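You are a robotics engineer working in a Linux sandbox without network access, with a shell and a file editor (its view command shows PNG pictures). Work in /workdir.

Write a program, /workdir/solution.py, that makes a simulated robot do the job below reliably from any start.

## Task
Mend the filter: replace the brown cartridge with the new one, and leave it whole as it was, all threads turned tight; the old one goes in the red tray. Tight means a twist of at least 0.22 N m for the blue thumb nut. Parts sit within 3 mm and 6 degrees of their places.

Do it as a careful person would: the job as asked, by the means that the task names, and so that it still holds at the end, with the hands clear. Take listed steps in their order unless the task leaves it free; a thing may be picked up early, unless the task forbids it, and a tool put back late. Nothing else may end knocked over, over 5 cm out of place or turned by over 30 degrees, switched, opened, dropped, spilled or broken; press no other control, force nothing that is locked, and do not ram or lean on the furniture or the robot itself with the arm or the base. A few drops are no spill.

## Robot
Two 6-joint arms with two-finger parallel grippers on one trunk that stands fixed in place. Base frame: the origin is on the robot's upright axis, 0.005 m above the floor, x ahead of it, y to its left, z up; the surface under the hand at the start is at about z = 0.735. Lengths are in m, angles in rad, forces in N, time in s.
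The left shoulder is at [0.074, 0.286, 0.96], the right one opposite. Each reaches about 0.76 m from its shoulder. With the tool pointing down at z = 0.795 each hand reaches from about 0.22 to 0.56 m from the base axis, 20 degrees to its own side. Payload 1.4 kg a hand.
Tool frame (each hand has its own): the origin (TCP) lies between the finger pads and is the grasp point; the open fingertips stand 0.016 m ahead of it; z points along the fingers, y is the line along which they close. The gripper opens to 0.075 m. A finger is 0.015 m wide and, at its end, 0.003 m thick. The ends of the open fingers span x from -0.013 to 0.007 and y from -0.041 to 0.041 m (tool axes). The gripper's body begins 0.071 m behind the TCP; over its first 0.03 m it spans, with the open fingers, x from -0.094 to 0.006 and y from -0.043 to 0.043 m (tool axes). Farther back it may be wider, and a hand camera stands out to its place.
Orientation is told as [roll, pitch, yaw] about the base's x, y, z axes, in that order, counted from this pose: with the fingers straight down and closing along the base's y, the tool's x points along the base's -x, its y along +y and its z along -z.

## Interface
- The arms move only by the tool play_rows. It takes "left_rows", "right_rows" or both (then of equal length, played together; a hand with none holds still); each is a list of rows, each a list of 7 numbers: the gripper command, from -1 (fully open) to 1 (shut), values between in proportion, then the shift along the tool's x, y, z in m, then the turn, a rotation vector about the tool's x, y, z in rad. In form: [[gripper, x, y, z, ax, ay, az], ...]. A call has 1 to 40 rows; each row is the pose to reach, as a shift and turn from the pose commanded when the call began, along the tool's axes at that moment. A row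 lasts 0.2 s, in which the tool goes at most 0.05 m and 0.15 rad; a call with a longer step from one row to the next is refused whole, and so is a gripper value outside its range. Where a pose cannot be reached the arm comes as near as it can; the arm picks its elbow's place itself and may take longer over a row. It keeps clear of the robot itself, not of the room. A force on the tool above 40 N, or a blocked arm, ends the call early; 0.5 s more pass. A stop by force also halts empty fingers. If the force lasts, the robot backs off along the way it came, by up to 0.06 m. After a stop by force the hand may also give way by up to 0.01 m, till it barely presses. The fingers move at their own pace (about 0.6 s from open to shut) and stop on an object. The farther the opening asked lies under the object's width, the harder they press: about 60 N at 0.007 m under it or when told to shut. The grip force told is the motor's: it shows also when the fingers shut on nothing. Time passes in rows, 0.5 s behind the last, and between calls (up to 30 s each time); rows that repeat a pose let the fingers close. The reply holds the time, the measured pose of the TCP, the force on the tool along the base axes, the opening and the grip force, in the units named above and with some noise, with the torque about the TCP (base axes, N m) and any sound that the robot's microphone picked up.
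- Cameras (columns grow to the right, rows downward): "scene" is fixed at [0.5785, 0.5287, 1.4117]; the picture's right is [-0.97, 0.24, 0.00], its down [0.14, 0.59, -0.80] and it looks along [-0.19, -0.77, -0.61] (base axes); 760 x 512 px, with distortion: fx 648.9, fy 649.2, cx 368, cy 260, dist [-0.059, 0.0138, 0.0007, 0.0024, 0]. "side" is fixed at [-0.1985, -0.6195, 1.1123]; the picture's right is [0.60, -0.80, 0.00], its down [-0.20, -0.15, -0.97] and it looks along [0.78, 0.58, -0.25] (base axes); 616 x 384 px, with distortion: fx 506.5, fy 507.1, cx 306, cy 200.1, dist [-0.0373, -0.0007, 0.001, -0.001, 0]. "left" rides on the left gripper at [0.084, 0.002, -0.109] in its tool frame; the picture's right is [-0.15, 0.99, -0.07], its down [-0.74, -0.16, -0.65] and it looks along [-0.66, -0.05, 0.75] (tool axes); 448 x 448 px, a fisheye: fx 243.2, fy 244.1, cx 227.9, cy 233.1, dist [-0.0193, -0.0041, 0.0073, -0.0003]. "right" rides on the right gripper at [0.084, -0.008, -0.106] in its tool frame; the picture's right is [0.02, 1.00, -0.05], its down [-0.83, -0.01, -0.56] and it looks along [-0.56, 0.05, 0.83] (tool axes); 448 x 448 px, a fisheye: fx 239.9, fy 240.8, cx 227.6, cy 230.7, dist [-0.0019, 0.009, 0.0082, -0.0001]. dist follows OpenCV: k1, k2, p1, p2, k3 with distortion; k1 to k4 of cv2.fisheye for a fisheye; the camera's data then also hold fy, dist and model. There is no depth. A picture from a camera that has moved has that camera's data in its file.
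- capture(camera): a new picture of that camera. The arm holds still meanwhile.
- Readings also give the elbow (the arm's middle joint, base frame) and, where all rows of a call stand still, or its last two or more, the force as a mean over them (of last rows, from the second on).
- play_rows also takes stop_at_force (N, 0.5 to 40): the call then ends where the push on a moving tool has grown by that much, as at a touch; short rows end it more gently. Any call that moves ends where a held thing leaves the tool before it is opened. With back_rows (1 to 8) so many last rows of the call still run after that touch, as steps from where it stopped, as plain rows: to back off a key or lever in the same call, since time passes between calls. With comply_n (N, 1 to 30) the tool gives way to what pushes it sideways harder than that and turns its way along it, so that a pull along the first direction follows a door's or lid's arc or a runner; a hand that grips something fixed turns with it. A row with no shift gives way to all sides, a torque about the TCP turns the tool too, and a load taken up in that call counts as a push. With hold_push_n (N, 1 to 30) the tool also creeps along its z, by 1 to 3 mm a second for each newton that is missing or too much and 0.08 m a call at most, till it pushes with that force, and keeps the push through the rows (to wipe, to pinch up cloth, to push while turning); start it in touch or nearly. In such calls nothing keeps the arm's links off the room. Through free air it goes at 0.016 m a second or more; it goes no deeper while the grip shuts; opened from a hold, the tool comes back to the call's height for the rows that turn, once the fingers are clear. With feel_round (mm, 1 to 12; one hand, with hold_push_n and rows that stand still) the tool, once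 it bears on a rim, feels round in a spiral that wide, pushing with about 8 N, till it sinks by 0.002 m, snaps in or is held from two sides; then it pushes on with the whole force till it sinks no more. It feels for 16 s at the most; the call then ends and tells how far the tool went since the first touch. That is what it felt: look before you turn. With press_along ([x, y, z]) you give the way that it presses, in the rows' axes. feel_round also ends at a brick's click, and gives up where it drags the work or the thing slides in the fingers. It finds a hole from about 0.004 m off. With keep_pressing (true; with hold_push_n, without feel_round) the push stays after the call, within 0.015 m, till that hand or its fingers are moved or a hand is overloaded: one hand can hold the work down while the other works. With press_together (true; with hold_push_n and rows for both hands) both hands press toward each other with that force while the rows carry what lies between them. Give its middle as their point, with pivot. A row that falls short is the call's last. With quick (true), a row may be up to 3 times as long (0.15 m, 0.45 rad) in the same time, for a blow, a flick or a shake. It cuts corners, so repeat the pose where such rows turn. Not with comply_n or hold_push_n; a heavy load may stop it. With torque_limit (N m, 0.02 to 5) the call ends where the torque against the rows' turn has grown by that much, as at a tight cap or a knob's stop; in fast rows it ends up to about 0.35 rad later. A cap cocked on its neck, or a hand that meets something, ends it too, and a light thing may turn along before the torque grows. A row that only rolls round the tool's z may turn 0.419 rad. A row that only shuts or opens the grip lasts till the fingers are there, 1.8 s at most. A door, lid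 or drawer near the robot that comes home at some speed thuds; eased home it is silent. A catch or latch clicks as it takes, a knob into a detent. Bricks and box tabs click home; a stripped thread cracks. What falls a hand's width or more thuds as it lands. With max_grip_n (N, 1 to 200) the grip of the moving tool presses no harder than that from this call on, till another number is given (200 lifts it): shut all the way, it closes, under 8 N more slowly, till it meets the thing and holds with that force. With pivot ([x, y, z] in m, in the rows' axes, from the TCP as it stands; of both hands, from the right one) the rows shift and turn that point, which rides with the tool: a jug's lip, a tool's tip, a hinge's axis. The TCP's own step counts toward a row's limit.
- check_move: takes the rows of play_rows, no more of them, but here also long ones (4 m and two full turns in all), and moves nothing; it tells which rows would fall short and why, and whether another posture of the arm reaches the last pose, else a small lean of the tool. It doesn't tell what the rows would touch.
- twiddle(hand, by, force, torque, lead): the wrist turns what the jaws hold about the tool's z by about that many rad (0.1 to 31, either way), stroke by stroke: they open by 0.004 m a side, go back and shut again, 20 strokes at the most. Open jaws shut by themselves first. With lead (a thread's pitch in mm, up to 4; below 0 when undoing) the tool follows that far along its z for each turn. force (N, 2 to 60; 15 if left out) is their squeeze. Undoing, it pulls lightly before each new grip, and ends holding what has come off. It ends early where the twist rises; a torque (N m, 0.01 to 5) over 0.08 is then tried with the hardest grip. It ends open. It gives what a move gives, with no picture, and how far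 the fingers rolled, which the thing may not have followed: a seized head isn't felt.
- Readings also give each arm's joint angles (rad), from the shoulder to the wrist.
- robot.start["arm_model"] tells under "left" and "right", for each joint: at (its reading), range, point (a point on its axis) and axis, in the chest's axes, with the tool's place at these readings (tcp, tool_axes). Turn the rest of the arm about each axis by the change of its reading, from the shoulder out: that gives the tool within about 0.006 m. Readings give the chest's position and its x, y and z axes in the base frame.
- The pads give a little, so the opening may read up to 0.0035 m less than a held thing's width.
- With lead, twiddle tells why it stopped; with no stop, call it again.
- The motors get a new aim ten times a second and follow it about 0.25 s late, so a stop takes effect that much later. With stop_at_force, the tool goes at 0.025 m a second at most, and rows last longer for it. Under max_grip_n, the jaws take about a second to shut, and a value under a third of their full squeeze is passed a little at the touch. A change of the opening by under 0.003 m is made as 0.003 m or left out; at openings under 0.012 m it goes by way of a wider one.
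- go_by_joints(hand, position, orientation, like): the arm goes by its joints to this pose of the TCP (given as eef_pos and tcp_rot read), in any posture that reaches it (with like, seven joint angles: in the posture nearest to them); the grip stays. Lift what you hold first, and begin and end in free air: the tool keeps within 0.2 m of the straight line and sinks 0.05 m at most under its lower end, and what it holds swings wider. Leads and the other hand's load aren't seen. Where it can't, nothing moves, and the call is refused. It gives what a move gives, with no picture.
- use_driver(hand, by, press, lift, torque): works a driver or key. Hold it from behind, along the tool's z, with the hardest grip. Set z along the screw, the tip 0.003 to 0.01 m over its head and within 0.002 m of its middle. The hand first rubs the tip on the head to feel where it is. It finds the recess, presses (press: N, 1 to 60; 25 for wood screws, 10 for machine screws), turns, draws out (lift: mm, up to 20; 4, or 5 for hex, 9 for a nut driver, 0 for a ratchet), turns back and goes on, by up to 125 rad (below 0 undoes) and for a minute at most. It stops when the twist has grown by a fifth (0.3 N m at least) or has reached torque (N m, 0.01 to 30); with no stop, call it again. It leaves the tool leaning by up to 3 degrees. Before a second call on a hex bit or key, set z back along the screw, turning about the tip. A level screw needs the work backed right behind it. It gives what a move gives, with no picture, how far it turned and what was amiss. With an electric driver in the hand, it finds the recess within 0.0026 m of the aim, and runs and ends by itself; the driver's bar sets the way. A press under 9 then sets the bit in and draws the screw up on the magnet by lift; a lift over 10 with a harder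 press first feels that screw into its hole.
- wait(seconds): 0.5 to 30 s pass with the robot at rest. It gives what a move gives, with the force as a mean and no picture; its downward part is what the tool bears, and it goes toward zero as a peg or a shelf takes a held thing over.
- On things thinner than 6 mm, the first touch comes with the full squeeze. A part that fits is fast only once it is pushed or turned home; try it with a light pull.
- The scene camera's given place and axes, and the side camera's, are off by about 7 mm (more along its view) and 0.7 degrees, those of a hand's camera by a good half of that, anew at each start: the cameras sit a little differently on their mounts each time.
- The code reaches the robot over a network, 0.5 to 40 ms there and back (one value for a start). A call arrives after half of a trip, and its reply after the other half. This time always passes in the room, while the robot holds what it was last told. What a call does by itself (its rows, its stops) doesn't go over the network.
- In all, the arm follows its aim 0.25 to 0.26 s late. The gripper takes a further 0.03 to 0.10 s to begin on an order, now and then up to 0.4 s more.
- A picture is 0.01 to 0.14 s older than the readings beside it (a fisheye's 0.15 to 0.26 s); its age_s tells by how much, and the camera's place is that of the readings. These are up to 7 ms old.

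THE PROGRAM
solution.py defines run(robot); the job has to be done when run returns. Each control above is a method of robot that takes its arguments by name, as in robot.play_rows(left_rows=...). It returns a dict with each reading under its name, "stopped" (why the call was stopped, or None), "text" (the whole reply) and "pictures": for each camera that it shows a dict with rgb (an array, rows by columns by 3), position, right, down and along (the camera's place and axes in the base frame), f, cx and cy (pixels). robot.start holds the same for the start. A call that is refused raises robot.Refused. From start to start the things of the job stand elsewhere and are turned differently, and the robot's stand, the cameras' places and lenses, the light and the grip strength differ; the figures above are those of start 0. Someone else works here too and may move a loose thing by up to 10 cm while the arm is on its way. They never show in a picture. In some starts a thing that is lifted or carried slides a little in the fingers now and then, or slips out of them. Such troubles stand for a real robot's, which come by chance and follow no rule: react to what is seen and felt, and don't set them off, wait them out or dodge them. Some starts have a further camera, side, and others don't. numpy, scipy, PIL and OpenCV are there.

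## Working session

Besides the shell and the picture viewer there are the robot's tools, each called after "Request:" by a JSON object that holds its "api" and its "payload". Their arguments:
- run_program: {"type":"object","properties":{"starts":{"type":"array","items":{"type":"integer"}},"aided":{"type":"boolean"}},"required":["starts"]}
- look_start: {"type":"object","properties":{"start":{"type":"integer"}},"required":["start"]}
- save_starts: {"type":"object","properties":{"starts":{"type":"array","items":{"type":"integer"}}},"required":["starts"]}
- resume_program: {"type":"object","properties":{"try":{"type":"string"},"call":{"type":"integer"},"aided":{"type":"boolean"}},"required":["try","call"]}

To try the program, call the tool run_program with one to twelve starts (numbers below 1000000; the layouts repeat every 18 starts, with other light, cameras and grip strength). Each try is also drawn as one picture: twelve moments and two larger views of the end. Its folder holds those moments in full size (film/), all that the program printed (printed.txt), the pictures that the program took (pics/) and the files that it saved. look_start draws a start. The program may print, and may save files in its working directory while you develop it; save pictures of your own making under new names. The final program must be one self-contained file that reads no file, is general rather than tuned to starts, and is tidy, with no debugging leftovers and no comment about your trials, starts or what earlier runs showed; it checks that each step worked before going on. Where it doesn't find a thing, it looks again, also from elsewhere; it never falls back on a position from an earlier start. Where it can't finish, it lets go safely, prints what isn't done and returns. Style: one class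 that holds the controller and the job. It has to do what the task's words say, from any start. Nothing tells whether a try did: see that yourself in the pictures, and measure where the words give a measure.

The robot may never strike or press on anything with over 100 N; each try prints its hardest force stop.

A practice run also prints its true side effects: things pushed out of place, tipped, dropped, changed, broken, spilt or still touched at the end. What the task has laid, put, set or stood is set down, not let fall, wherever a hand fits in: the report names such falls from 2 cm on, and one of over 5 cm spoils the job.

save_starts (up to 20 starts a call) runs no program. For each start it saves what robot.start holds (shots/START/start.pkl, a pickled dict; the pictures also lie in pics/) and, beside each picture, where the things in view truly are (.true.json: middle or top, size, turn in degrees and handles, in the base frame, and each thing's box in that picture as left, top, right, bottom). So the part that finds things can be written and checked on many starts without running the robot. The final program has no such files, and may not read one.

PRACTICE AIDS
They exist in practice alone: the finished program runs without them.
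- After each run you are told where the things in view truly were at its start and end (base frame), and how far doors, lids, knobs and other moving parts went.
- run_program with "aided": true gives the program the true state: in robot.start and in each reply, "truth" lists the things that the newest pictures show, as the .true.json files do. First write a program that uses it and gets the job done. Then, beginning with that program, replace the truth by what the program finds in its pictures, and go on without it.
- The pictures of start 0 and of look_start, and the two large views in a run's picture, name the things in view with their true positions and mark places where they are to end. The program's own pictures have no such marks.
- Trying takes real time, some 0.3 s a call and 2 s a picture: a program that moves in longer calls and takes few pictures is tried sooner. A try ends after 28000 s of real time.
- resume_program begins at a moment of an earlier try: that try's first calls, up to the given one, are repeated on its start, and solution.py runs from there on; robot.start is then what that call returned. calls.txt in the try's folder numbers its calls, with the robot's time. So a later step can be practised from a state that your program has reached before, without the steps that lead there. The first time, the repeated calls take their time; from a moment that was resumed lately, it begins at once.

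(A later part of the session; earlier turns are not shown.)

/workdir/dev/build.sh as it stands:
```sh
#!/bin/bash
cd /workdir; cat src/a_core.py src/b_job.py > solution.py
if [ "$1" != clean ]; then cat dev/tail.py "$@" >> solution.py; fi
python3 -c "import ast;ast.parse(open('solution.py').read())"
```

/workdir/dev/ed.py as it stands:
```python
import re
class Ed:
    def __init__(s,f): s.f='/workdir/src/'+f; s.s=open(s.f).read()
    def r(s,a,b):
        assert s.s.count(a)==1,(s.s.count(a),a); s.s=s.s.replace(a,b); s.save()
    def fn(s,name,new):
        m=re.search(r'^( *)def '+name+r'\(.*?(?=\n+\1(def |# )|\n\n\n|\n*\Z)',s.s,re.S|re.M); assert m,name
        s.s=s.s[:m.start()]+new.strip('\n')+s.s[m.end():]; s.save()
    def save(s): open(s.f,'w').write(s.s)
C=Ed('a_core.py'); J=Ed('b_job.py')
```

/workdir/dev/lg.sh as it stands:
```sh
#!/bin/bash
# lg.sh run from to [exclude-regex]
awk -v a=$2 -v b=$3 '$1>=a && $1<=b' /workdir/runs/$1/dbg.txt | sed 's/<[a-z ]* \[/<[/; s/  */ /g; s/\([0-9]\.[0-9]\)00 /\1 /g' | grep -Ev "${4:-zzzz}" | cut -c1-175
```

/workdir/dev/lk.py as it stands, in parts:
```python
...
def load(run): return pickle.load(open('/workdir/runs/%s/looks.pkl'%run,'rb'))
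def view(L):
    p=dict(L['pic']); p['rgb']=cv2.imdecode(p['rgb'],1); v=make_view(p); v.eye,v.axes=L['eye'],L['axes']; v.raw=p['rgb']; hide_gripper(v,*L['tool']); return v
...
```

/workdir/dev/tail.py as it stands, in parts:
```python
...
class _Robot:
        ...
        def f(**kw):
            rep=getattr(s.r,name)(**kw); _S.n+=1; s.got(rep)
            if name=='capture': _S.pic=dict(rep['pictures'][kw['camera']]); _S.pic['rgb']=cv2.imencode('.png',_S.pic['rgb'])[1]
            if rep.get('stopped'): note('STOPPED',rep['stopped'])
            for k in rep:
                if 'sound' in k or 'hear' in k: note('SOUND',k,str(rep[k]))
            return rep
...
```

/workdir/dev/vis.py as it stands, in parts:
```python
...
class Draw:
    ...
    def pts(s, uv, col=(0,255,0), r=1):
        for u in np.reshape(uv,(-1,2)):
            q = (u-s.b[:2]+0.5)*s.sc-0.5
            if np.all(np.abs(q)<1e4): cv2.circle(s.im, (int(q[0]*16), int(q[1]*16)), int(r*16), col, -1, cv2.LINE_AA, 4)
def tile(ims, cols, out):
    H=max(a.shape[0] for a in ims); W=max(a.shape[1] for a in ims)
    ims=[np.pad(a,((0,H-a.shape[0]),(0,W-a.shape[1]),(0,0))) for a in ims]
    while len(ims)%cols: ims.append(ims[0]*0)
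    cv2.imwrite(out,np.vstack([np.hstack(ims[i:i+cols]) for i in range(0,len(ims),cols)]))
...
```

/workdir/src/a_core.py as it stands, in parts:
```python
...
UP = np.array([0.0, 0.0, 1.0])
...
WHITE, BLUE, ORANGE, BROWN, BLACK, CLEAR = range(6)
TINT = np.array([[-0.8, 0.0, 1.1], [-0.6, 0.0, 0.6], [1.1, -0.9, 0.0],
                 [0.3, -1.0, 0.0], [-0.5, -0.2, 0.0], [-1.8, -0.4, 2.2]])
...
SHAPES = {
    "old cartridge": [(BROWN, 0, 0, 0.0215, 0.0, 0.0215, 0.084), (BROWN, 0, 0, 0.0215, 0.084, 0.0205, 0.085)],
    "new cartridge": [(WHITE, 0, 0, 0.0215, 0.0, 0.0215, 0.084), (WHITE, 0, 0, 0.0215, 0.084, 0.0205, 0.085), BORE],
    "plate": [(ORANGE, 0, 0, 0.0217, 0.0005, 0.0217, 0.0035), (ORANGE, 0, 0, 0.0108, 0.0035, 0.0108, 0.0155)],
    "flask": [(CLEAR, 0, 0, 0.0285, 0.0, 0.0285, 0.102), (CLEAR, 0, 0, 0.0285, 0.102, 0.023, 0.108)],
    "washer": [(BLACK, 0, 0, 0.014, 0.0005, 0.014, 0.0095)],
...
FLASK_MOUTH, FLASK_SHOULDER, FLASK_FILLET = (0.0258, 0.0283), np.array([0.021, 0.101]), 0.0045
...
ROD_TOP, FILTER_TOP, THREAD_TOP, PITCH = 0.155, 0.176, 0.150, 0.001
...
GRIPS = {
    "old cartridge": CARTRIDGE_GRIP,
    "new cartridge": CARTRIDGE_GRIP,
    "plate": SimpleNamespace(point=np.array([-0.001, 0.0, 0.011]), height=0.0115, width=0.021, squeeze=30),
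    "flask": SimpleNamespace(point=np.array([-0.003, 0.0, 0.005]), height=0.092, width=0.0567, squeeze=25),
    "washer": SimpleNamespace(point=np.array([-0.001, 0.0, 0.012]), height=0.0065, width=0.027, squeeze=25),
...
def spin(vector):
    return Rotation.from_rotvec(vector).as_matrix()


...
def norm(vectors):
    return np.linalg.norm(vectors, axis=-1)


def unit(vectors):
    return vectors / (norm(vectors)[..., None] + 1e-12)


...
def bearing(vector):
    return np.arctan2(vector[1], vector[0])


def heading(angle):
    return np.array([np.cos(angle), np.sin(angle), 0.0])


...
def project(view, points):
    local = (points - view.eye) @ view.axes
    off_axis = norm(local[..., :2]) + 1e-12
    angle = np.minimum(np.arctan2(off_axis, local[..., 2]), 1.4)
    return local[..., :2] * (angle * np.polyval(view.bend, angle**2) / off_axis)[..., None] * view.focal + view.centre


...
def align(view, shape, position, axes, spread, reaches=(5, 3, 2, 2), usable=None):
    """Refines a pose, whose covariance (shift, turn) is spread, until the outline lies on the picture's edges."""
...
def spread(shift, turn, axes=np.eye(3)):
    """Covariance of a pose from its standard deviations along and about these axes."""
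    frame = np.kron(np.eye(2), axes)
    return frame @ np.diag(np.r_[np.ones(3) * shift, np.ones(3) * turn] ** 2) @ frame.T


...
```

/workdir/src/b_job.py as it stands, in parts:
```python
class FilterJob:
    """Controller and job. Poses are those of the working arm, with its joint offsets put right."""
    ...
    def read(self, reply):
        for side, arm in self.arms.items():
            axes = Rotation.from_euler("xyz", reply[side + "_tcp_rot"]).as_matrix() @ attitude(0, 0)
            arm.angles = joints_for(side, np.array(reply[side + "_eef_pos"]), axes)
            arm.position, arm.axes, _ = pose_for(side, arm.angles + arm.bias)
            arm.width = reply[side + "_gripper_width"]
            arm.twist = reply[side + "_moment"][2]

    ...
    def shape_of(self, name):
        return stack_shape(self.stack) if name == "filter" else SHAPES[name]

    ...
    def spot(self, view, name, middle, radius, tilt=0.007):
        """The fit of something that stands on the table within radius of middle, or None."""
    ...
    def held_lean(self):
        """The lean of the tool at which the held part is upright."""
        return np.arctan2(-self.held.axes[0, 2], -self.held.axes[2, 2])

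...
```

View /workdir/pics/o.png

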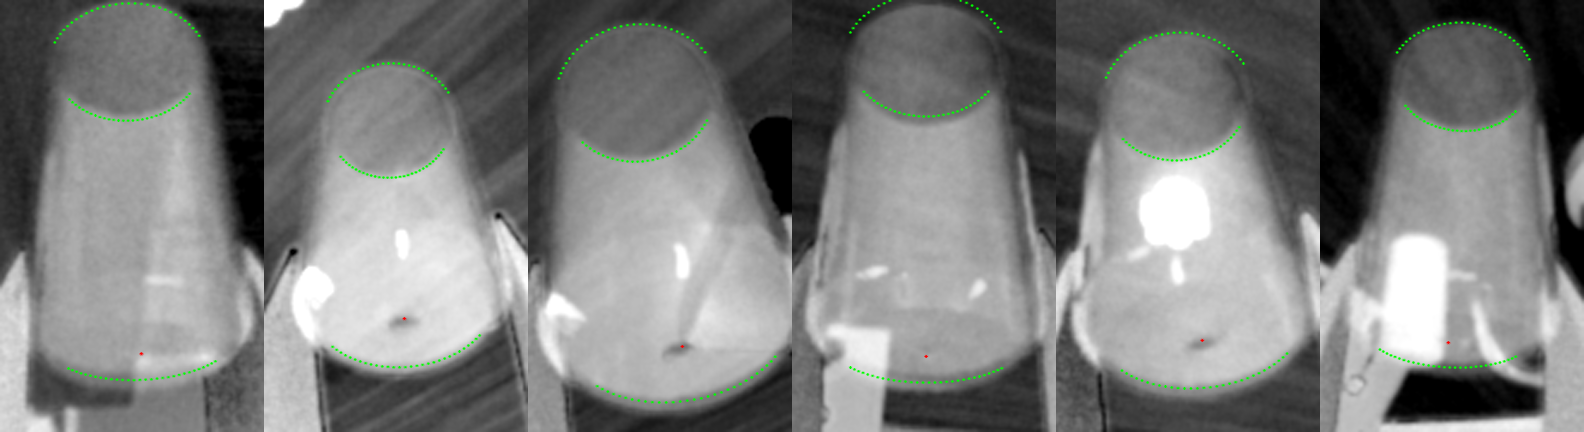

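```bash
cd /workdir && PYTHONPATH=dev python3 - <<'E'
from ed import *
C.r("lengths.max() > 18","lengths.max() > 25")
C.r("FLASK_MOUTH, FLASK_SHOULDER, FLASK_FILLET = (0.0258, 0.0283), np.array([0.021, 0.101]), 0.0045\n","")
C.fn('flask_outline','''
def flask_outline(eye, focal):
    """The same for the flask, of which only the mouth and the two faces of the far shoulder are sharp."""
    bend = np.array([0.021, 0.101])
    outward = unit(np.array([eye[2] - bend[1], norm(eye[:2]) + bend[0]]))
    points, normals = [], []
    for radius, z, half, side in ((0.0283, 0, 0, 1), (0.025, 0, np.pi, -1),
                                  (*bend + 0.004 * outward, np.pi, 1), (*bend + 0.0068 * outward, np.pi, 1)):
        out = np.array([heading(bearing(eye) + half + angle) for angle in np.linspace(-1.05, 1.05, 24)])
        points.append(radius * out + z * UP)
        normals.append(side * unit(np.cross(points[-1] - eye, np.cross(UP, out))) * norm(points[-1] - eye)[:, None] / focal)
    points = np.vstack(points)
    return points, np.vstack(normals), np.full(len(points), CLEAR)
''')
J.fn('fit_upright','''
    def fit_upright(self, view, name, position, doubt, reaches=(5, 3, 2, 2)):
        """Fits the filter or a part that stands near position."""
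        def usable(points, materials):
            return (materials == WHITE) | ((points[:, 2] > position[2] + 0.045) & (materials != BLUE))

        guesses = [(position, spin(turn * UP)) for turn in np.radians([0, 15, 30, 45] if name == "nut" else [0])]
        if name == "flask":
            guesses = [(position + depth * unit(position - view.eye), np.eye(3)) for depth in (0, 0.003, -0.003, 0.006, -0.006)]
            reaches = (2, 2, 2)
        fits = [align(view, self.shape_of(name), *guess, doubt, reaches, usable if name == "filter" else None) for guess in guesses]
        return max(fits, key=lambda fit: fit.quality)
''')
J.r('''fit.quality > (0.5 if name in ("flask", "filter") else 0.7)''','''fit.quality > (0.55 if name in ("flask", "filter") or radius < 0.03 else 0.7)''')
J.fn('watch','''
    def watch(self, view):
        """Measures how far the held part has slid or swung in the fingers since they closed."""
        arm, held = self.arm, self.held
        shape, hinge = SHAPES[held.name], arm.axes[:, 1]
        pads = arm.position + arm.axes @ GRIPS[held.name].point
        hang, axes = arm.position + arm.axes @ held.first[0] - pads, arm.axes @ held.first[1]
        lever = np.block([[np.eye(3), np.cross(np.eye(3), hang).T], [np.zeros((3, 3)), np.eye(3)]])
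        play = 0.0004 if held.name == "flask" else 0.001
        doubt = lever @ spread([0.0004, play, 0.002], [0.02, 0.006, 0.03], spin(bearing(hinge) * UP)) @ lever.T
        guesses = [(0.0, 0.0)] + [(slide, swing) for slide in (0.0, 0.003, 0.006, 0.009) for swing in (0.0, 0.06, -0.06)][1:]
        best, merit = None, 0.5
        for slide, swing in guesses:
            if merit > 0.85:
                break
            turn = spin(swing * hinge)
            fit = align(view, shape, pads + turn @ (hang - slide * axes[:, 2]), turn @ axes, doubt,
                        (2, 2, 2) if held.name == "flask" else (4, 3, 2, 2))
            if fit.quality - 0.12 * bool(slide or swing) > merit:
                best, merit = fit, fit.quality - 0.12 * bool(slide or swing)
        if best:
            held.position, held.axes = (best.position - arm.position) @ arm.axes, arm.axes.T @ best.axes
''')
J.r('''        self.held = SimpleNamespace(name=name, width=arm.width, axes=arm.axes.T @ part.axes,
                                    position=(part.position - arm.position) @ arm.axes * [1, 0, 1])
''','''        first = (part.position - arm.position) @ arm.axes * [1, 0, 1], arm.axes.T @ part.axes
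        self.held = SimpleNamespace(name=name, width=arm.width, first=first, position=first[0], axes=first[1])
''')
J.r("[(0.0, 0.0)] + [(slide, swing) for slide in (0.0, 0.003, 0.006, 0.009) for swing in (0.0, 0.06, -0.06)][1:]","[(slide, swing) for slide in (0.0, 0.003, 0.006, 0.009) for swing in (0.0, 0.06, -0.06)]")
J.r("if catch < seat + 0.0025:",'if catch < seat + {"nut": 0.0025, "flask": 0.0045}.get(name, 0.007):')
E
cat > dev/t7.py <<'E'
import sys; sys.path[:0]=['dev','src','.']
from lk import *
exec(open('src/b_job.py').read())
job=FilterJob.__new__(FilterJob)
for run in sys.argv[2:]:
    first=None; out=[]
    for L in load(run):
        h=L['held']; v=None
        if sys.argv[1]=='flask' and not h and 'flask' in L['places'] and any(n=='flask' for n,_ in L['fits']):
            v=view(L); job.stack=L['stack']; f=job.spot(v,'flask',L['places']['flask'],0.02); out.append('%d S%s'%(L['n'],f and (np.round(f.position*1000,1).tolist(),round(float(f.quality),2))))
        if not h or h['name']!=sys.argv[1]: first=None; continue
        if first is None: first=(h['position'],h['axes']); k=0; out.append('\n FIRST %s %.1f:'%(np.round(h['position']*1000,1),np.degrees(np.arctan2(-h['axes'][0,2],-h['axes'][2,2]))))
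        k+=1
        if k>11: continue
        job.held=SimpleNamespace(name=h['name'],first=first,position=first[0]*0,axes=first[1]); job.arm=SimpleNamespace(position=L['tool'][0],axes=L['tool'][1])
        job.watch(view(L)); out.append('%d %s %.1f;'%(L['n'],np.round(job.held.position[[0,2]]*1000,1),np.degrees(job.held_lean())))
    print(run,*out)
E
python3 dev/t7.py flask 013_start{1,2,5,8}; python3 dev/t7.py "new cartridge" 013_start2;  python3 dev/t7.py plate 013_start0
```

```text
013_start1 
 FIRST [ 4.9 -0.  96.3] 4.8: 214 [ 4.8 97. ] 4.7; 218 [ 4.7 97. ] 4.7; 228 S([455.2, 70.9, 738.5], 0.69) 495 SNone 499 S([434.2, -23.1, 740.8], 0.69) 501 S([434.5, -22.2, 742.1], 0.69) 503 S([436.0, -24.1, 737.5], 0.78) 505 S([435.6, -24.0, 737.3], 0.82) 507 S([435.6, -24.1, 737.1], 0.75) 
 FIRST [13.6 -0.  95.8] 9.1: 510 [16.3 96.2] 10.8; 514 [17.5 93.3] 11.7; 516 [17.4 93.2] 11.7; 517 [17.6 93.3] 11.9; 519 [0. 0.] 9.1; 521 [0. 0.] 9.1; 523 [0. 0.] 9.1; 525 [17.8 93.1] 11.9; 527 [0. 0.] 9.1; 533 [0. 0.] 9.1; 534 [0. 0.] 9.1;
013_start2 
 FIRST [13.  -0.  95.1] 10.1: 248 [13.6 95.2] 10.3; 252 [13.3 95.6] 10.4; 263 S([368.0, 150.6, 723.7], 0.8)
013_start5 
 FIRST [32.7 -0.  86.6] 24.8: 270 [28.  91.5] 20.8; 274 [28.6 89.4] 21.8; 282 S([495.9, 406.4, 721.0], 0.77) 456 S([496.4, 406.2, 719.7], 0.76) 458 S([494.3, 405.2, 721.7], 0.81) 460 S([494.8, 404.2, 721.5], 0.67) 462 S([493.3, 403.7, 723.4], 0.62) 464 S([493.1, 404.2, 723.6], 0.68) 466 S([493.1, 404.3, 723.5], 0.67) 
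 FIRST [36.7 -0.  88.7] 25.3: 470 [37.2 87.7] 26.0; 474 [37.3 87.7] 25.9; 476 [37.4 87.2] 26.2; 477 [37.5 87.3] 26.2; 479 [0. 0.] 25.3; 481 [0. 0.] 25.3; 483 [0. 0.] 25.3; 485 [0. 0.] 25.3; 487 [0. 0.] 25.3; 492 [0. 0.] 25.3; 493 [0. 0.] 25.3;
013_start8 
 FIRST [11.9 -0.  93.7] 10.0: 217 [12.5 93.4] 10.3; 221 [12.  93.9] 10.1; 232 S([356.9, 424.6, 738.5], 0.65)
013_start2 
 FIRST [ 5.9 -0.  79.6] 4.1: 339 [ 6.3 78.6] 3.9; 343 [ 6.9 78.6] 4.4; 345 [ 7.2 78.7] 4.6; 346 [ 7.2 78.6] 4.5; 348 [ 8.6 79.6] 6.0; 350 [ 8.  79.2] 5.4; 352 [ 7.4 78.8] 4.8; 354 [ 6.4 79.2] 4.3; 356 [ 6.5 79. ] 4.3; 364 [ 7.  78.8] 4.5; 365 [ 7.1 78.7] 4.6;
013_start0 
 FIRST [ 5.7 -0.  23.5] 15.8: 312 [ 5.  24.3] 15.3; 316 [ 6.3 28.8] 15.4;
```

```bash
cd /workdir && cat > dev/t8.py <<'E'
import sys; sys.path[:0]=['dev','src','.']
from lk import *
exec(open('src/b_job.py').read())
job=FilterJob.__new__(FilterJob); A=[]
for run,ns in (('013_start1',(501,507,521)),('013_start5',(458,466,479))):
    for L in load(run):
        if L['n'] not in ns: continue
        v=view(L); job.stack=L['stack']; h=L['held']
        if h:
            P,R,_=L['tool']; h=[l for l in load(run) if l['n'] in(510,470) and l['held'] and l['held']['name']=='flask'][0]['held']; f=align(v,SHAPES['flask'],P+R@h['position'],R@h['axes'],spread(0.001,0.01),(2,2))
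        else: f=job.spot(v,'flask',L['places']['flask'],0.02)
        m=project(v,f.position+0.07*UP).astype(int); box=(m[0]-44,m[1]-95,m[0]+44,m[1]+85)
        g=v.log@TINT[CLEAR]; g=g-np.median(g[box[1]:box[3],box[0]:box[2]]); d=Draw(np.repeat((128+g*200).clip(0,255).astype(np.uint8)[...,None],3,2),box,3)
        d.pts(f.pixels[f.matched],r=0.8);d.pts(f.pixels[~f.matched],(0,0,255),r=0.8); d.pts(project(v,f.position+0.1065*f.axes[:,2]),(255,0,255)); A.append(d.im)
tile(A,6,'pics/o.png')
E
python3 dev/t8.py
```

```text
(no output)
```

View /workdir/pics/o.png

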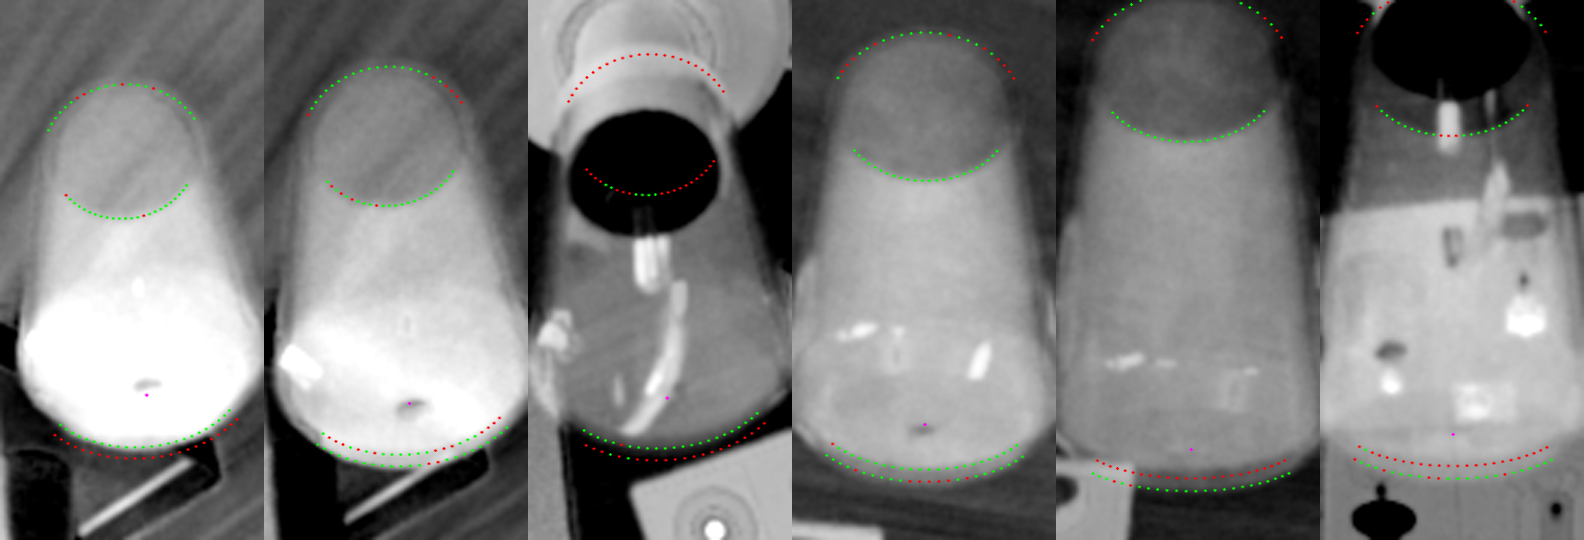

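```bash
cd /workdir && PYTHONPATH=dev python3 - <<'E'
from ed import *
C.r('''    for radius, z, half, side in ((0.0283, 0, 0, 1), (0.025, 0, np.pi, -1),
                                  (*bend + 0.004 * outward, np.pi, 1), (*bend + 0.0068 * outward, np.pi, 1)):
        out = np.array([heading(bearing(eye) + half + angle) for angle in np.linspace(-1.05, 1.05, 24)])
''','''    for radius, z, half, side, count in ((0.0283, 0, 0, 1, 26), (0.025, 0, np.pi, -1, 30),
                                         (*bend + 0.004 * outward, np.pi, 1, 10), (*bend + 0.0068 * outward, np.pi, 1, 30)):
        out = np.array([heading(bearing(eye) + half + angle) for angle in np.linspace(-0.95, 0.95, count)])
''')
J.r('''        self.watch(view)
        if self.held.name != "flask":''','''        if height > ROD_TOP or GRIPS[self.held.name].height < 0.05:
            self.watch(view)
        if self.held.name != "flask":''')
E
python3 dev/t7.py flask 013_start{1,2,5,8} | cut -c1-420; dev/build.sh
```

```text
013_start1 
 FIRST [ 4.9 -0.  96.3] 4.8: 214 [ 4.8 97. ] 4.6; 218 [ 4.6 97.2] 4.7; 228 S([457.9, 68.7, 731.9], 0.74) 495 SNone 499 S([435.8, -25.2, 735.5], 0.68) 501 S([436.3, -23.8, 737.5], 0.81) 503 S([435.9, -23.9, 737.8], 0.84) 505 S([435.6, -23.9, 737.5], 0.88) 507 S([435.5, -23.9, 737.5], 0.82) 
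 FIRST [13.6 -0.  95.8] 9.1: 510 [16.4 95.8] 11.0; 514 [16.2 97.3] 10.5; 516 [16.  97.3] 10.3; 517 [16.2 97.2] 10.5; 519 [0. 0.] 9.1; 521 [0. 0.] 9.1; 523 [0. 0.] 9.1; 525 [0. 0.] 9.1; 527 [0. 0.] 9.1; 533 [0. 0.] 9.1; 534 [0. 0.] 9.1;
013_start2 
 FIRST [13.  -0.  95.1] 10.1: 248 [13.5 95.4] 10.2; 252 [13.3 95.6] 10.4; 263 S([367.8, 150.8, 724.0], 0.88)
013_start5 
 FIRST [32.7 -0.  86.6] 24.8: 270 [27.3 95.3] 19.4; 274 [28.5 89.4] 21.8; 282 S([495.8, 406.4, 721.0], 0.82) 456 S([496.3, 406.4, 719.7], 0.83) 458 S([493.9, 405.1, 722.3], 0.88) 460 S([493.5, 403.9, 723.2], 0.8) 462 S([493.3, 403.9, 723.4], 0.74) 464 S([493.1, 404.3, 723.6], 0.82) 466 S([493.1, 404.2, 723.5], 0.83) 
 FIRST [36.7 -0.  88.7] 25.3: 470 [37.2 87.7] 26.1; 474 [37.2 87.6] 26.0; 476 [37.4 87.2] 26.2; 477 [37.4 87.3] 26.2; 479 [37.3 87.7] 25.9; 481 [0. 0.] 25.3; 483 [0. 0.] 25.3; 485 [0. 0.] 25.3; 487 [0. 0.] 25.3; 492 [0. 0.] 25.3; 493 [0. 0.] 25.3;
013_start8 
 FIRST [11.9 -0.  93.7] 10.0: 217 [12.5 93.3] 10.2; 221 [12.  94.1] 10.1; 232 S([356.4, 424.6, 739.0], 0.79)
```

Request:
{"api": "run_program", "payload": {"starts": [0,1,2,5,14], "aided": true}}

```text
start 0: the program ran to its end; ended at 966 s after 926 calls; force stops 0; side effects: none; picture: runs/014_start0/film.png
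truly, at the start (base frame, m): white filter base middle [0.466, -0.036, 0.813], turned -116.0 degrees; new cartridge middle [0.63, -0.037, 0.778], turned 57.0 degrees; orange pressure plate middle [0.459, -0.021, 0.854], turned -116.0 degrees; clear flask middle [0.459, -0.021, 0.815], turned -116.0 degrees; black sealing washer middle [0.459, -0.021, 0.874], turned -116.0 degrees; blue thumb nut middle [0.459, -0.021, 0.893], turned -18.0 degrees; brown cartridge middle [0.459, -0.021, 0.804], turned -116.0 degrees; scrap top [0.389, -0.24, 0.739], turned 79.0 degrees; binder clip middle [0.255, -0.085, 0.744], turned -87.0 degrees; red tray middle [0.389, -0.24, 0.749], turned 79.0 degrees
truly, at the end (base frame, m): white filter base middle [0.466, -0.036, 0.813], turned -115.0 degrees; new cartridge middle [0.459, -0.021, 0.804], turned -3.0 degrees; orange pressure plate middle [0.459, -0.021, 0.854], turned -117.0 degrees; clear flask middle [0.459, -0.021, 0.815], turned -107.0 degrees; black sealing washer middle [0.459, -0.021, 0.874], turned -103.0 degrees; blue thumb nut middle [0.459, -0.021, 0.892], turned -37.0 degrees; brown cartridge middle [0.399, -0.24, 0.782], turned 171.0 degrees; scrap top [0.389, -0.24, 0.739], turned 79.0 degrees; red tray middle [0.389, -0.24, 0.749], turned 79.0 degrees
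The filter is mended and the old cartridge is in the tray.

start 1: the program ran to its end; ended at 799 s after 659 calls; force stops 0; side effects: none; picture: runs/014_start1/film.png
truly, at the start (base frame, m): white filter base middle [0.384, 0.216, 0.815], turned -77.0 degrees; new cartridge middle [0.407, 0.353, 0.78], turned -118.0 degrees; orange pressure plate middle [0.369, 0.224, 0.857], turned -77.0 degrees; clear flask middle [0.369, 0.224, 0.818], turned -77.0 degrees; black sealing washer middle [0.369, 0.224, 0.877], turned -77.0 degrees; blue thumb nut middle [0.369, 0.224, 0.895], turned 134.0 degrees; brown cartridge middle [0.369, 0.224, 0.806], turned -77.0 degrees; scrap top [0.502, -0.17, 0.742], turned -93.0 degrees; red tray middle [0.502, -0.17, 0.752], turned -93.0 degrees; binder clip middle [0.21, 0.104, 0.746], turned -48.0 degrees
truly, at the end (base frame, m): white filter base middle [0.384, 0.216, 0.815], turned -77.0 degrees; new cartridge middle [0.369, 0.224, 0.806], turned -143.0 degrees; orange pressure plate middle [0.369, 0.224, 0.857], turned -77.0 degrees; clear flask middle [0.37, 0.224, 0.818], turned -77.0 degrees; black sealing washer middle [0.37, 0.223, 0.877], turned -79.0 degrees; blue thumb nut middle [0.369, 0.224, 0.895], turned -43.0 degrees; brown cartridge middle [0.516, -0.189, 0.784], turned -110.0 degrees; scrap top [0.503, -0.17, 0.742], turned -93.0 degrees
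The filter is mended and the old cartridge is in the tray.

start 2: the program ran to its end; ended at 699 s after 690 calls; force stops 0; side effects: wr filter nut is still touched; picture: runs/014_start2/film.png
truly, at the start (base frame, m): white filter base middle [0.452, 0.362, 0.808], turned -47.0 degrees; new cartridge middle [0.424, 0.575, 0.773], turned -60.0 degrees; orange pressure plate middle [0.435, 0.362, 0.849], turned -47.0 degrees; clear flask middle [0.435, 0.362, 0.81], turned -47.0 degrees; black sealing washer middle [0.435, 0.362, 0.869], turned -47.0 degrees; blue thumb nut middle [0.435, 0.362, 0.887], turned -47.0 degrees; brown cartridge middle [0.435, 0.362, 0.799], turned -47.0 degrees; scrap top [0.525, 0.159, 0.734], turned 41.0 degrees; binder clip middle [0.216, 0.202, 0.746], turned 158.0 degrees; red tray middle [0.525, 0.159, 0.744], turned 41.0 degrees
truly, at the end (base frame, m): white filter base middle [0.452, 0.362, 0.808], turned -47.0 degrees; new cartridge middle [0.435, 0.362, 0.799], turned -88.0 degrees; orange pressure plate middle [0.434, 0.362, 0.849], turned -50.0 degrees; clear flask middle [0.436, 0.362, 0.81], turned -37.0 degrees; black sealing washer middle [0.435, 0.362, 0.869], turned -47.0 degrees; blue thumb nut middle [0.435, 0.361, 0.897], turned 115.0 degrees; brown cartridge middle [0.528, 0.16, 0.777], turned -124.0 degrees; scrap top [0.525, 0.158, 0.734], turned 41.0 degrees; red tray middle [0.525, 0.158, 0.744], turned 41.0 degrees; binder clip middle [0.216, 0.202, 0.746], turned 158.0 degrees; leaflet middle [0.767, 0.448, 0.863], turned -80.0 degrees
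Stopped because RuntimeError('the nut does not go down the rod'). Not done: fit the nut.

start 5: the program ran to its end; ended at 934 s after 894 calls; force stops 0; side effects: none; picture: runs/014_start5/film.png
truly, at the start (base frame, m): white filter base middle [0.571, 0.256, 0.815], turned -57.0 degrees; new cartridge middle [0.526, 0.53, 0.78], turned 145.0 degrees; orange pressure plate middle [0.555, 0.258, 0.856], turned -57.0 degrees; clear flask middle [0.555, 0.258, 0.817], turned -57.0 degrees; black sealing washer middle [0.555, 0.258, 0.876], turned -57.0 degrees; blue thumb nut middle [0.555, 0.258, 0.896], turned -116.0 degrees; brown cartridge middle [0.555, 0.258, 0.806], turned -57.0 degrees; scrap top [0.518, 0.052, 0.741], turned 75.0 degrees; binder clip middle [0.262, 0.211, 0.746], turned -93.0 degrees; red tray middle [0.518, 0.052, 0.751], turned 75.0 degrees
truly, at the end (base frame, m): white filter base middle [0.569, 0.26, 0.815], turned -62.0 degrees; new cartridge middle [0.554, 0.264, 0.806], turned 108.0 degrees; orange pressure plate middle [0.553, 0.264, 0.856], turned -53.0 degrees; clear flask middle [0.554, 0.264, 0.817], turned -60.0 degrees; black sealing washer middle [0.553, 0.264, 0.876], turned -41.0 degrees; blue thumb nut middle [0.553, 0.264, 0.894], turned -28.0 degrees; brown cartridge middle [0.524, 0.046, 0.784], turned -79.0 degrees; scrap top [0.518, 0.052, 0.741], turned 75.0 degrees; binder clip middle [0.262, 0.211, 0.746], turned -93.0 degrees
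The filter is mended and the old cartridge is in the tray.

start 14: the program ran to its end; ended at 992 s after 904 calls; force stops 0; side effects: none; picture: runs/014_start14/film.png
truly, at the start (base frame, m): white filter base middle [0.476, -0.073, 0.81], turned -108.0 degrees; new cartridge middle [0.644, -0.12, 0.775], turned 65.0 degrees; orange pressure plate middle [0.467, -0.059, 0.851], turned -108.0 degrees; clear flask middle [0.467, -0.059, 0.812], turned -108.0 degrees; black sealing washer middle [0.467, -0.059, 0.871], turned -108.0 degrees; blue thumb nut middle [0.467, -0.059, 0.889], turned -108.0 degrees; brown cartridge middle [0.467, -0.059, 0.801], turned -108.0 degrees; scrap top [0.333, -0.501, 0.736], turned -142.0 degrees; binder clip middle [0.304, -0.059, 0.741], turned -62.0 degrees; red tray middle [0.333, -0.501, 0.746], turned -142.0 degrees
truly, at the end (base frame, m): white filter base middle [0.476, -0.073, 0.81], turned -108.0 degrees; new cartridge middle [0.468, -0.059, 0.801], turned 8.0 degrees; orange pressure plate middle [0.467, -0.059, 0.851], turned -111.0 degrees; clear flask middle [0.467, -0.059, 0.812], turned -102.0 degrees; black sealing washer middle [0.467, -0.059, 0.871], turned -112.0 degrees; blue thumb nut middle [0.467, -0.059, 0.889], turned -84.0 degrees; brown cartridge middle [0.337, -0.504, 0.779], turned -124.0 degrees; scrap top [0.333, -0.501, 0.736], turned -142.0 degrees; red tray middle [0.333, -0.501, 0.746], turned -142.0 degrees
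The filter is mended and the old cartridge is in the tray.
```

```bash
cd /workdir && cat > dev/tq.sh <<'E'
#!/bin/bash
for r in "$@"; do echo -n "$r: "; awk '/> screw_on/{f=1} f&&/> twist/{t=1;a=$5} f&&/STOPPED/{s="S"} f&&t&&/\.play/{printf "%s%.2f:%.2f ", s,a,$NF; t=0; s=""} f&&/> tighten/{printf "| T(drag %s) ",$NF} f&&/< nut_is_free/{printf "free=%s ",$NF} f&&/sight nut/{r=$0} END{sub(/.*r=/,"r=",r); print r}' /workdir/runs/$r/dbg.txt; done
E
chmod +x dev/tq.sh; dev/tq.sh 014_start{0,1,5,14}; grep STOPPED runs/014_start0/dbg.txt | tail -2; n=$(grep "> screw_on" runs/014_start2/dbg.txt | cut -d' ' -f1); dev/lg.sh 014_start2 $((n-3)) $((n+32)) 'spot filter'
```

```text
014_start0: -2.27:0.05 free=False 2.09:0.00 -2.09:0.01 2.10:-0.01 -2.10:0.00 2.10:0.00 -2.08:0.07 2.09:0.01 -2.11:0.08 2.10:-0.01 -2.09:0.06 2.09:-0.04 -2.10:0.00 2.10:-0.01 -2.10:0.08 2.09:0.00 -2.09:0.02 2.09:-0.04 -2.09:0.02 2.09:-0.01 -2.10:0.00 2.10:-0.03 -2.08:-0.02 2.10:-0.03 -2.11:0.05 2.10:-0.03 -2.08:0.03 2.10:-0.03 -2.09:0.02 2.09:-0.05 -2.10:0.03 2.10:0.01 -2.11:0.09 2.09:-0.01 S-2.09:-0.04 | T(drag 0.030) -0.04:0.12 -0.04:0.12 -0.04:0.13 -0.05:0.19 -0.05:0.14 -0.05:0.16 -0.05:0.16 -0.05:0.19 2.09:-0.01 S-2.10:-0.08 | T(drag 0.030) -0.04:0.14 -0.05:0.21 -0.05:0.23 -0.05:0.22 -0.05:0.28 -0.06:0.29 -0.06:0.29 -0.06:0.35 -0.06:0.33 -0.06:0.37 -0.06:0.35 r=-0.001 tilt[0.1 0.1] <nut [0.459, -0.021] z[0.879, 0.905] y-37.0 t0>
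014_start1: -3.66:0.08 free=False 3.14:-0.03 -2.77:0.08 3.14:-0.01 -3.14:0.05 3.14:-0.02 -3.15:0.04 3.14:0.01 -3.13:0.04 3.14:0.02 -3.17:0.03 3.14:-0.03 -3.14:0.08 3.15:0.00 -3.16:0.05 3.14:-0.06 -3.13:0.05 3.14:-0.04 -3.15:-0.02 3.14:-0.02 -3.15:0.00 3.14:-0.07 -3.13:-0.01 3.14:-0.01 S-3.13:-0.04 | T(drag 0.045) -0.04:0.10 -0.04:0.13 -0.04:0.13 -0.04:0.14 -0.05:0.09 -0.05:0.15 -0.05:0.14 -0.05:0.19 -0.05:0.18 -0.05:0.18 -0.05:0.25 -0.05:0.21 -0.05:0.16 -0.05:0.22 -0.05:0.23 -0.05:0.27 -0.05:0.27 -0.05:0.25 -0.05:0.27 -0.05:0.24 -0.05:0.26 -0.05:0.24 -0.05:0.27 -0.05:0.24 -0.05:0.29 -0.06:0.31 -0.06:0.30 -0.06:0.31 -0.06:0.27 -0.06:0.31 -0.06:0.34 r=-0.002 tilt[-0.0 0.0] <nut [0.369, 0.224] z[0.882, 0.908] y-43.0 t0>
014_start5: -2.27:0.00 free=False 2.09:-0.02 -2.07:-0.01 2.10:0.00 -2.07:0.01 2.10:0.02 -2.08:0.04 2.10:-0.04 -2.09:0.01 2.09:-0.03 -2.08:0.00 2.10:-0.04 -2.07:0.01 2.10:-0.01 -2.08:0.01 2.10:0.01 -2.07:0.04 2.10:0.02 -2.08:0.05 2.10:-0.02 -2.08:0.03 2.10:-0.03 -2.08:0.01 2.10:-0.01 -2.08:0.06 2.09:-0.04 -2.08:-0.02 2.10:-0.03 -2.08:0.01 2.10:-0.02 -2.07:0.03 2.10:-0.06 -2.09:0.00 2.10:-0.02 S-2.07:0.05 | T(drag 0.010) -0.04:0.13 2.09:-0.06 S-2.08:-0.11 | T(drag 0.010) -0.04:0.11 -0.05:0.16 -0.05:0.16 -0.05:0.17 -0.05:0.23 -0.05:0.20 -0.05:0.23 -0.05:0.32 -0.06:0.26 -0.06:0.30 -0.06:0.27 -0.06:0.30 -0.06:0.28 r=-0.001 tilt[-0.0 -0.1] <nut [0.553, 0.264] z[0.881, 0.907] y-28.0 t0>
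014_start14: -2.79:0.02 free=False 2.09:0.02 -2.10:0.04 2.09:-0.01 -2.10:0.01 2.09:-0.05 -2.09:0.05 2.09:-0.05 -2.10:0.03 2.09:-0.03 -2.12:0.03 2.10:0.00 -2.08:0.05 2.09:0.01 -2.10:0.03 2.09:0.02 -2.09:0.04 2.10:-0.03 -2.09:0.02 2.09:-0.01 -2.10:-0.02 2.10:-0.01 -2.08:0.06 2.09:-0.03 -2.09:0.03 2.09:-0.03 -2.10:0.01 2.09:0.00 -2.10:0.03 2.10:-0.03 -2.10:0.06 2.09:0.00 -2.09:0.05 2.09:0.02 S-2.11:-0.02 | T(drag 0.030) -0.04:0.11 -0.04:0.12 -0.04:0.13 -0.05:0.19 -0.05:0.17 -0.05:0.19 -0.05:0.16 -0.05:0.20 -0.05:0.20 -0.05:0.21 -0.05:0.20 -0.05:0.23 -0.05:0.21 -0.05:0.22 -0.05:0.23 -0.05:0.26 -0.05:0.25 -0.05:0.24 -0.05:0.25 -0.05:0.23 -0.05:0.26 -0.05:0.29 -0.06:0.28 -0.06:0.33 -0.06:0.29 -0.06:0.33 -0.06:0.30 -0.06:0.34 r=-0.001 tilt[0.1 -0.1] <nut [0.467, -0.059] z[0.876, 0.902] y-84.0 t0>
893 929      STOPPED stopped in row 11 (right hand): the torque grew by the amount asked; the commanded pose is now the measured one
909 944      STOPPED stopped in row 2 (right hand): the torque grew by the amount asked; the commanded pose is now the measured one
532 584 spot nut p=[318.2 477.7 723.7] q=0.943 s=0.458 tilt[-0.1 -0.0] <[0.32, 0.471] z[0.73, 0.756] y34.0 t0>
532 584 sight nut p=[318.2 477.7 723.7] q=0.943 s=0.458 tilt[-0.1 -0.0] <[0.32, 0.471] z[0.73, 0.756] y34.0 t0>
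532 584 > set_jaws 0.0 40
533 586 .play 2 [316.3 476.1 745.1] w 29.5 F [-0.7, -0.6, -0.1] Mz 0.030
533 586 < close_on True
534 588 .play 7 [313.6 474.6 766.2] w 29.5 F [-0.5, -0.2, -0.7] Mz 0.030
535 588 watch nut [-1.4 -0.1 22.0] lean 4.787 <[0.317, 0.468] z[0.751, 0.777] y34.0 t1>
535 588 > mount
535 588 > screw_on
535 588 > stroke_range
535 588 < stroke_range (0.0 -1.650 2.015)
535 588 > thread_on 2.015 0.150
536 591 .play 13 [313.9 474.1 944.9] w 29.5 F [0.4, -1.2, -1.4] Mz -0.010
537 595 .play 18 [437.8 366.6 954.7] w 29.5 F [-2.1, -0.3, -0.8] Mz -0.030
538 596 .play 4 [438.2 366.1 925.6] w 29.5 F [-0.3, 1.1, 0.8] Mz -0.020
539 596 watch nut [-1.8 0.2 22.5] lean 5.050 <[0.437, 0.361] z[0.911, 0.937] y115.0 t0>
539 596 over_rod 0.169 err [1.9 -0.3 11.8] foot [1.4 -0.5 180.7]
540 598 .play 4 [436.0 366.9 912.6] w 29.5 F [-0.3, -0.7, 1.4] Mz 0.000
541 598 watch nut [-1.7 0.1 22.5] lean 5.282 <[0.435, 0.362] z[0.898, 0.924] y116.0 t1>
541 598 over_rod 0.169 err [-0.1 -0.2 -1.6] foot [-0.9 -0.7 167.4]
542 598 watch nut [-1.1 0.1 22.1] lean 6.351 <[0.435, 0.362] z[0.898, 0.924] y116.0 t1>
542 598 over_rod 0.160 err [-0.1 -0.3 7.8] foot [-0.6 -1.2 167.7]
543 600 .play 4 [435.0 366.5 903.7] w 29.5 F [-1.2, -0.4, 0.4] Mz -0.010
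544 600 watch nut [-1.6 0.4 22.0] lean 4.884 <[0.434, 0.361] z[0.889, 0.916] y116.0 t2>
544 600 over_rod 0.160 err [-1.4 -0.6 -1.2] foot [-2.2 -0.5 158.9]
545 601 .play 4 [435.8 366.5 901.3] w 29.5 F [1.2, 0.9, 1.1] Mz -0.030
546 601 watch nut [-2.2 0.2 22.8] lean 4.496 <[0.435, 0.36] z[0.886, 0.913] y115.0 t1>
546 601 over_rod 0.160 err [-0.0 -1.9 -4.7] foot [-1.0 -1.7 155.4]
547 602 .play 4 [434.9 368.3 903.0] w 29.5 F [-0.7, -0.9, -0.7] Mz 0.020
548 602 watch nut [-2.0 0.3 22.6] lean 5.046 <[0.434, 0.362] z[0.888, 0.914] y115.0 t1>
548 602 over_rod 0.160 err [-1.3 0.1 -3.0] foot [-2.2 -0.1 157.0]
549 604 .play 4 [437.2 368.6 907.9] w 29.5 F [0.3, 0.9, -0.7] Mz -0.020
549 604 > lower [436.2 368.1 906.0] M 0.013
550 605 .play 1 [436.5 368.6 905.6] miss [0.3 0.4 2.6] [0.1 -0.2 0.1] w 29.5 F [0.8, 1.0, 0.4] Mz -0.030
551 605 .play 1 [436.3 367.1 903.3] miss [0.1 -1.1 3.3] [-0.2 -0.3 0.1] w 29.5 F [1.6, 0.5, 1.5] Mz -0.030
552 606 .play 1 [436.2 368.7 902.0] miss [0.0 0.5 5.0] [0.1 -0.3 0.2] w 29.5 F [-0.6, -0.7, 0.4] Mz 0.020
553 607 .play 1 [437.1 368.1 899.0] miss [0.9 -0.1 5.0] [0.1 -0.2 0.1] w 29.5 F [0.7, 0.2, 0.2] Mz -0.030
554 608 .play 1 [437.1 368.4 898.6] miss [0.9 0.2 7.5] [-0.1 -0.3 0.1] w 29.5 F [-0.3, -0.2, 2.2] Mz 0.030
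554 608 < lower True
555 608 watch nut [-1.9 -0.0 22.8] lean 5.130 <[0.436, 0.363] z[0.884, 0.91] y115.0 t0>
555 608 over_rod 0.150 err [1.0 1.3 3.0] foot [0.6 0.9 153.0]
556 608 watch nut [-1.9 0.1 22.5] lean 4.685 <[0.436, 0.363] z[0.884, 0.91] y115.0 t0>
556 608 over_rod 0.158 err [1.0 1.1 -4.7] foot [0.5 0.8 153.3]
557 609 .play 4 [435.9 367.6 901.7] w 29.5 F [0.2, 0.2, -1.2] Mz 0.010
558 609 watch nut [-2.0 0.1 22.8] lean 5.146 <[0.435, 0.362] z[0.887, 0.913] y115.0 t1>
558 609 over_rod 0.158 err [0.2 0.2 -2.5] foot [-0.6 0.1 155.5]
559 611 .play 4 [436.0 367.8 905.5] w 29.5 F [-1.2, 0.9, -2.2] Mz -0.010
560 611 watch nut [-2.0 0.2 22.8] lean 5.008 <[0.435, 0.362] z[0.89, 0.916] y115.0 t0>
560 611 over_rod 0.158 err [-0.3 0.8 1.2] foot [-0.8 0.3 159.2]
561 612 .play 4 [436.2 367.8 906.9] w 29.5 F [-1.2, -0.4, -0.2] Mz -0.030
562 612 watch nut [-0.9 0.2 21.8] lean 6.580 <[0.435, 0.363] z[0.892, 0.919] y116.0 t0>
562 612 over_rod 0.158 err [-0.0 0.7 4.2] foot [-0.3 -0.3 162.1]
563 614 .play 4 [436.2 366.4 906.8] w 29.5 F [-2.1, -0.8, -0.4] Mz -0.010
563 614 > lower [436.2 367.1 902.7] M 0.011
564 615 .play 1 [438.4 368.3 902.0] miss [2.2 1.2 2.3] [0.1 -0.5 0.1] w 29.5 F [1.2, -0.4, 0.8] Mz 0.010
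565 615 .play 1 [438.0 367.0 899.1] miss [1.8 -0.1 2.4] [0.1 -0.2 0.0] w 29.5 F [-0.7, 0.0, 1.7] Mz -0.020
566 616 .play 1 [437.8 367.8 899.1] miss [1.6 0.7 5.4] [0.1 -0.3 0.0] w 29.5 F [-0.7, -1.1, 2.1] Mz 0.000
566 616 < lower True
567 616 watch nut [-1.9 -0.0 22.6] lean 4.920 <[0.437, 0.362] z[0.884, 0.911] y115.0 t2>
567 616 over_rod 0.150 err [1.9 0.1 3.6] foot [1.2 0.3 153.7]
```

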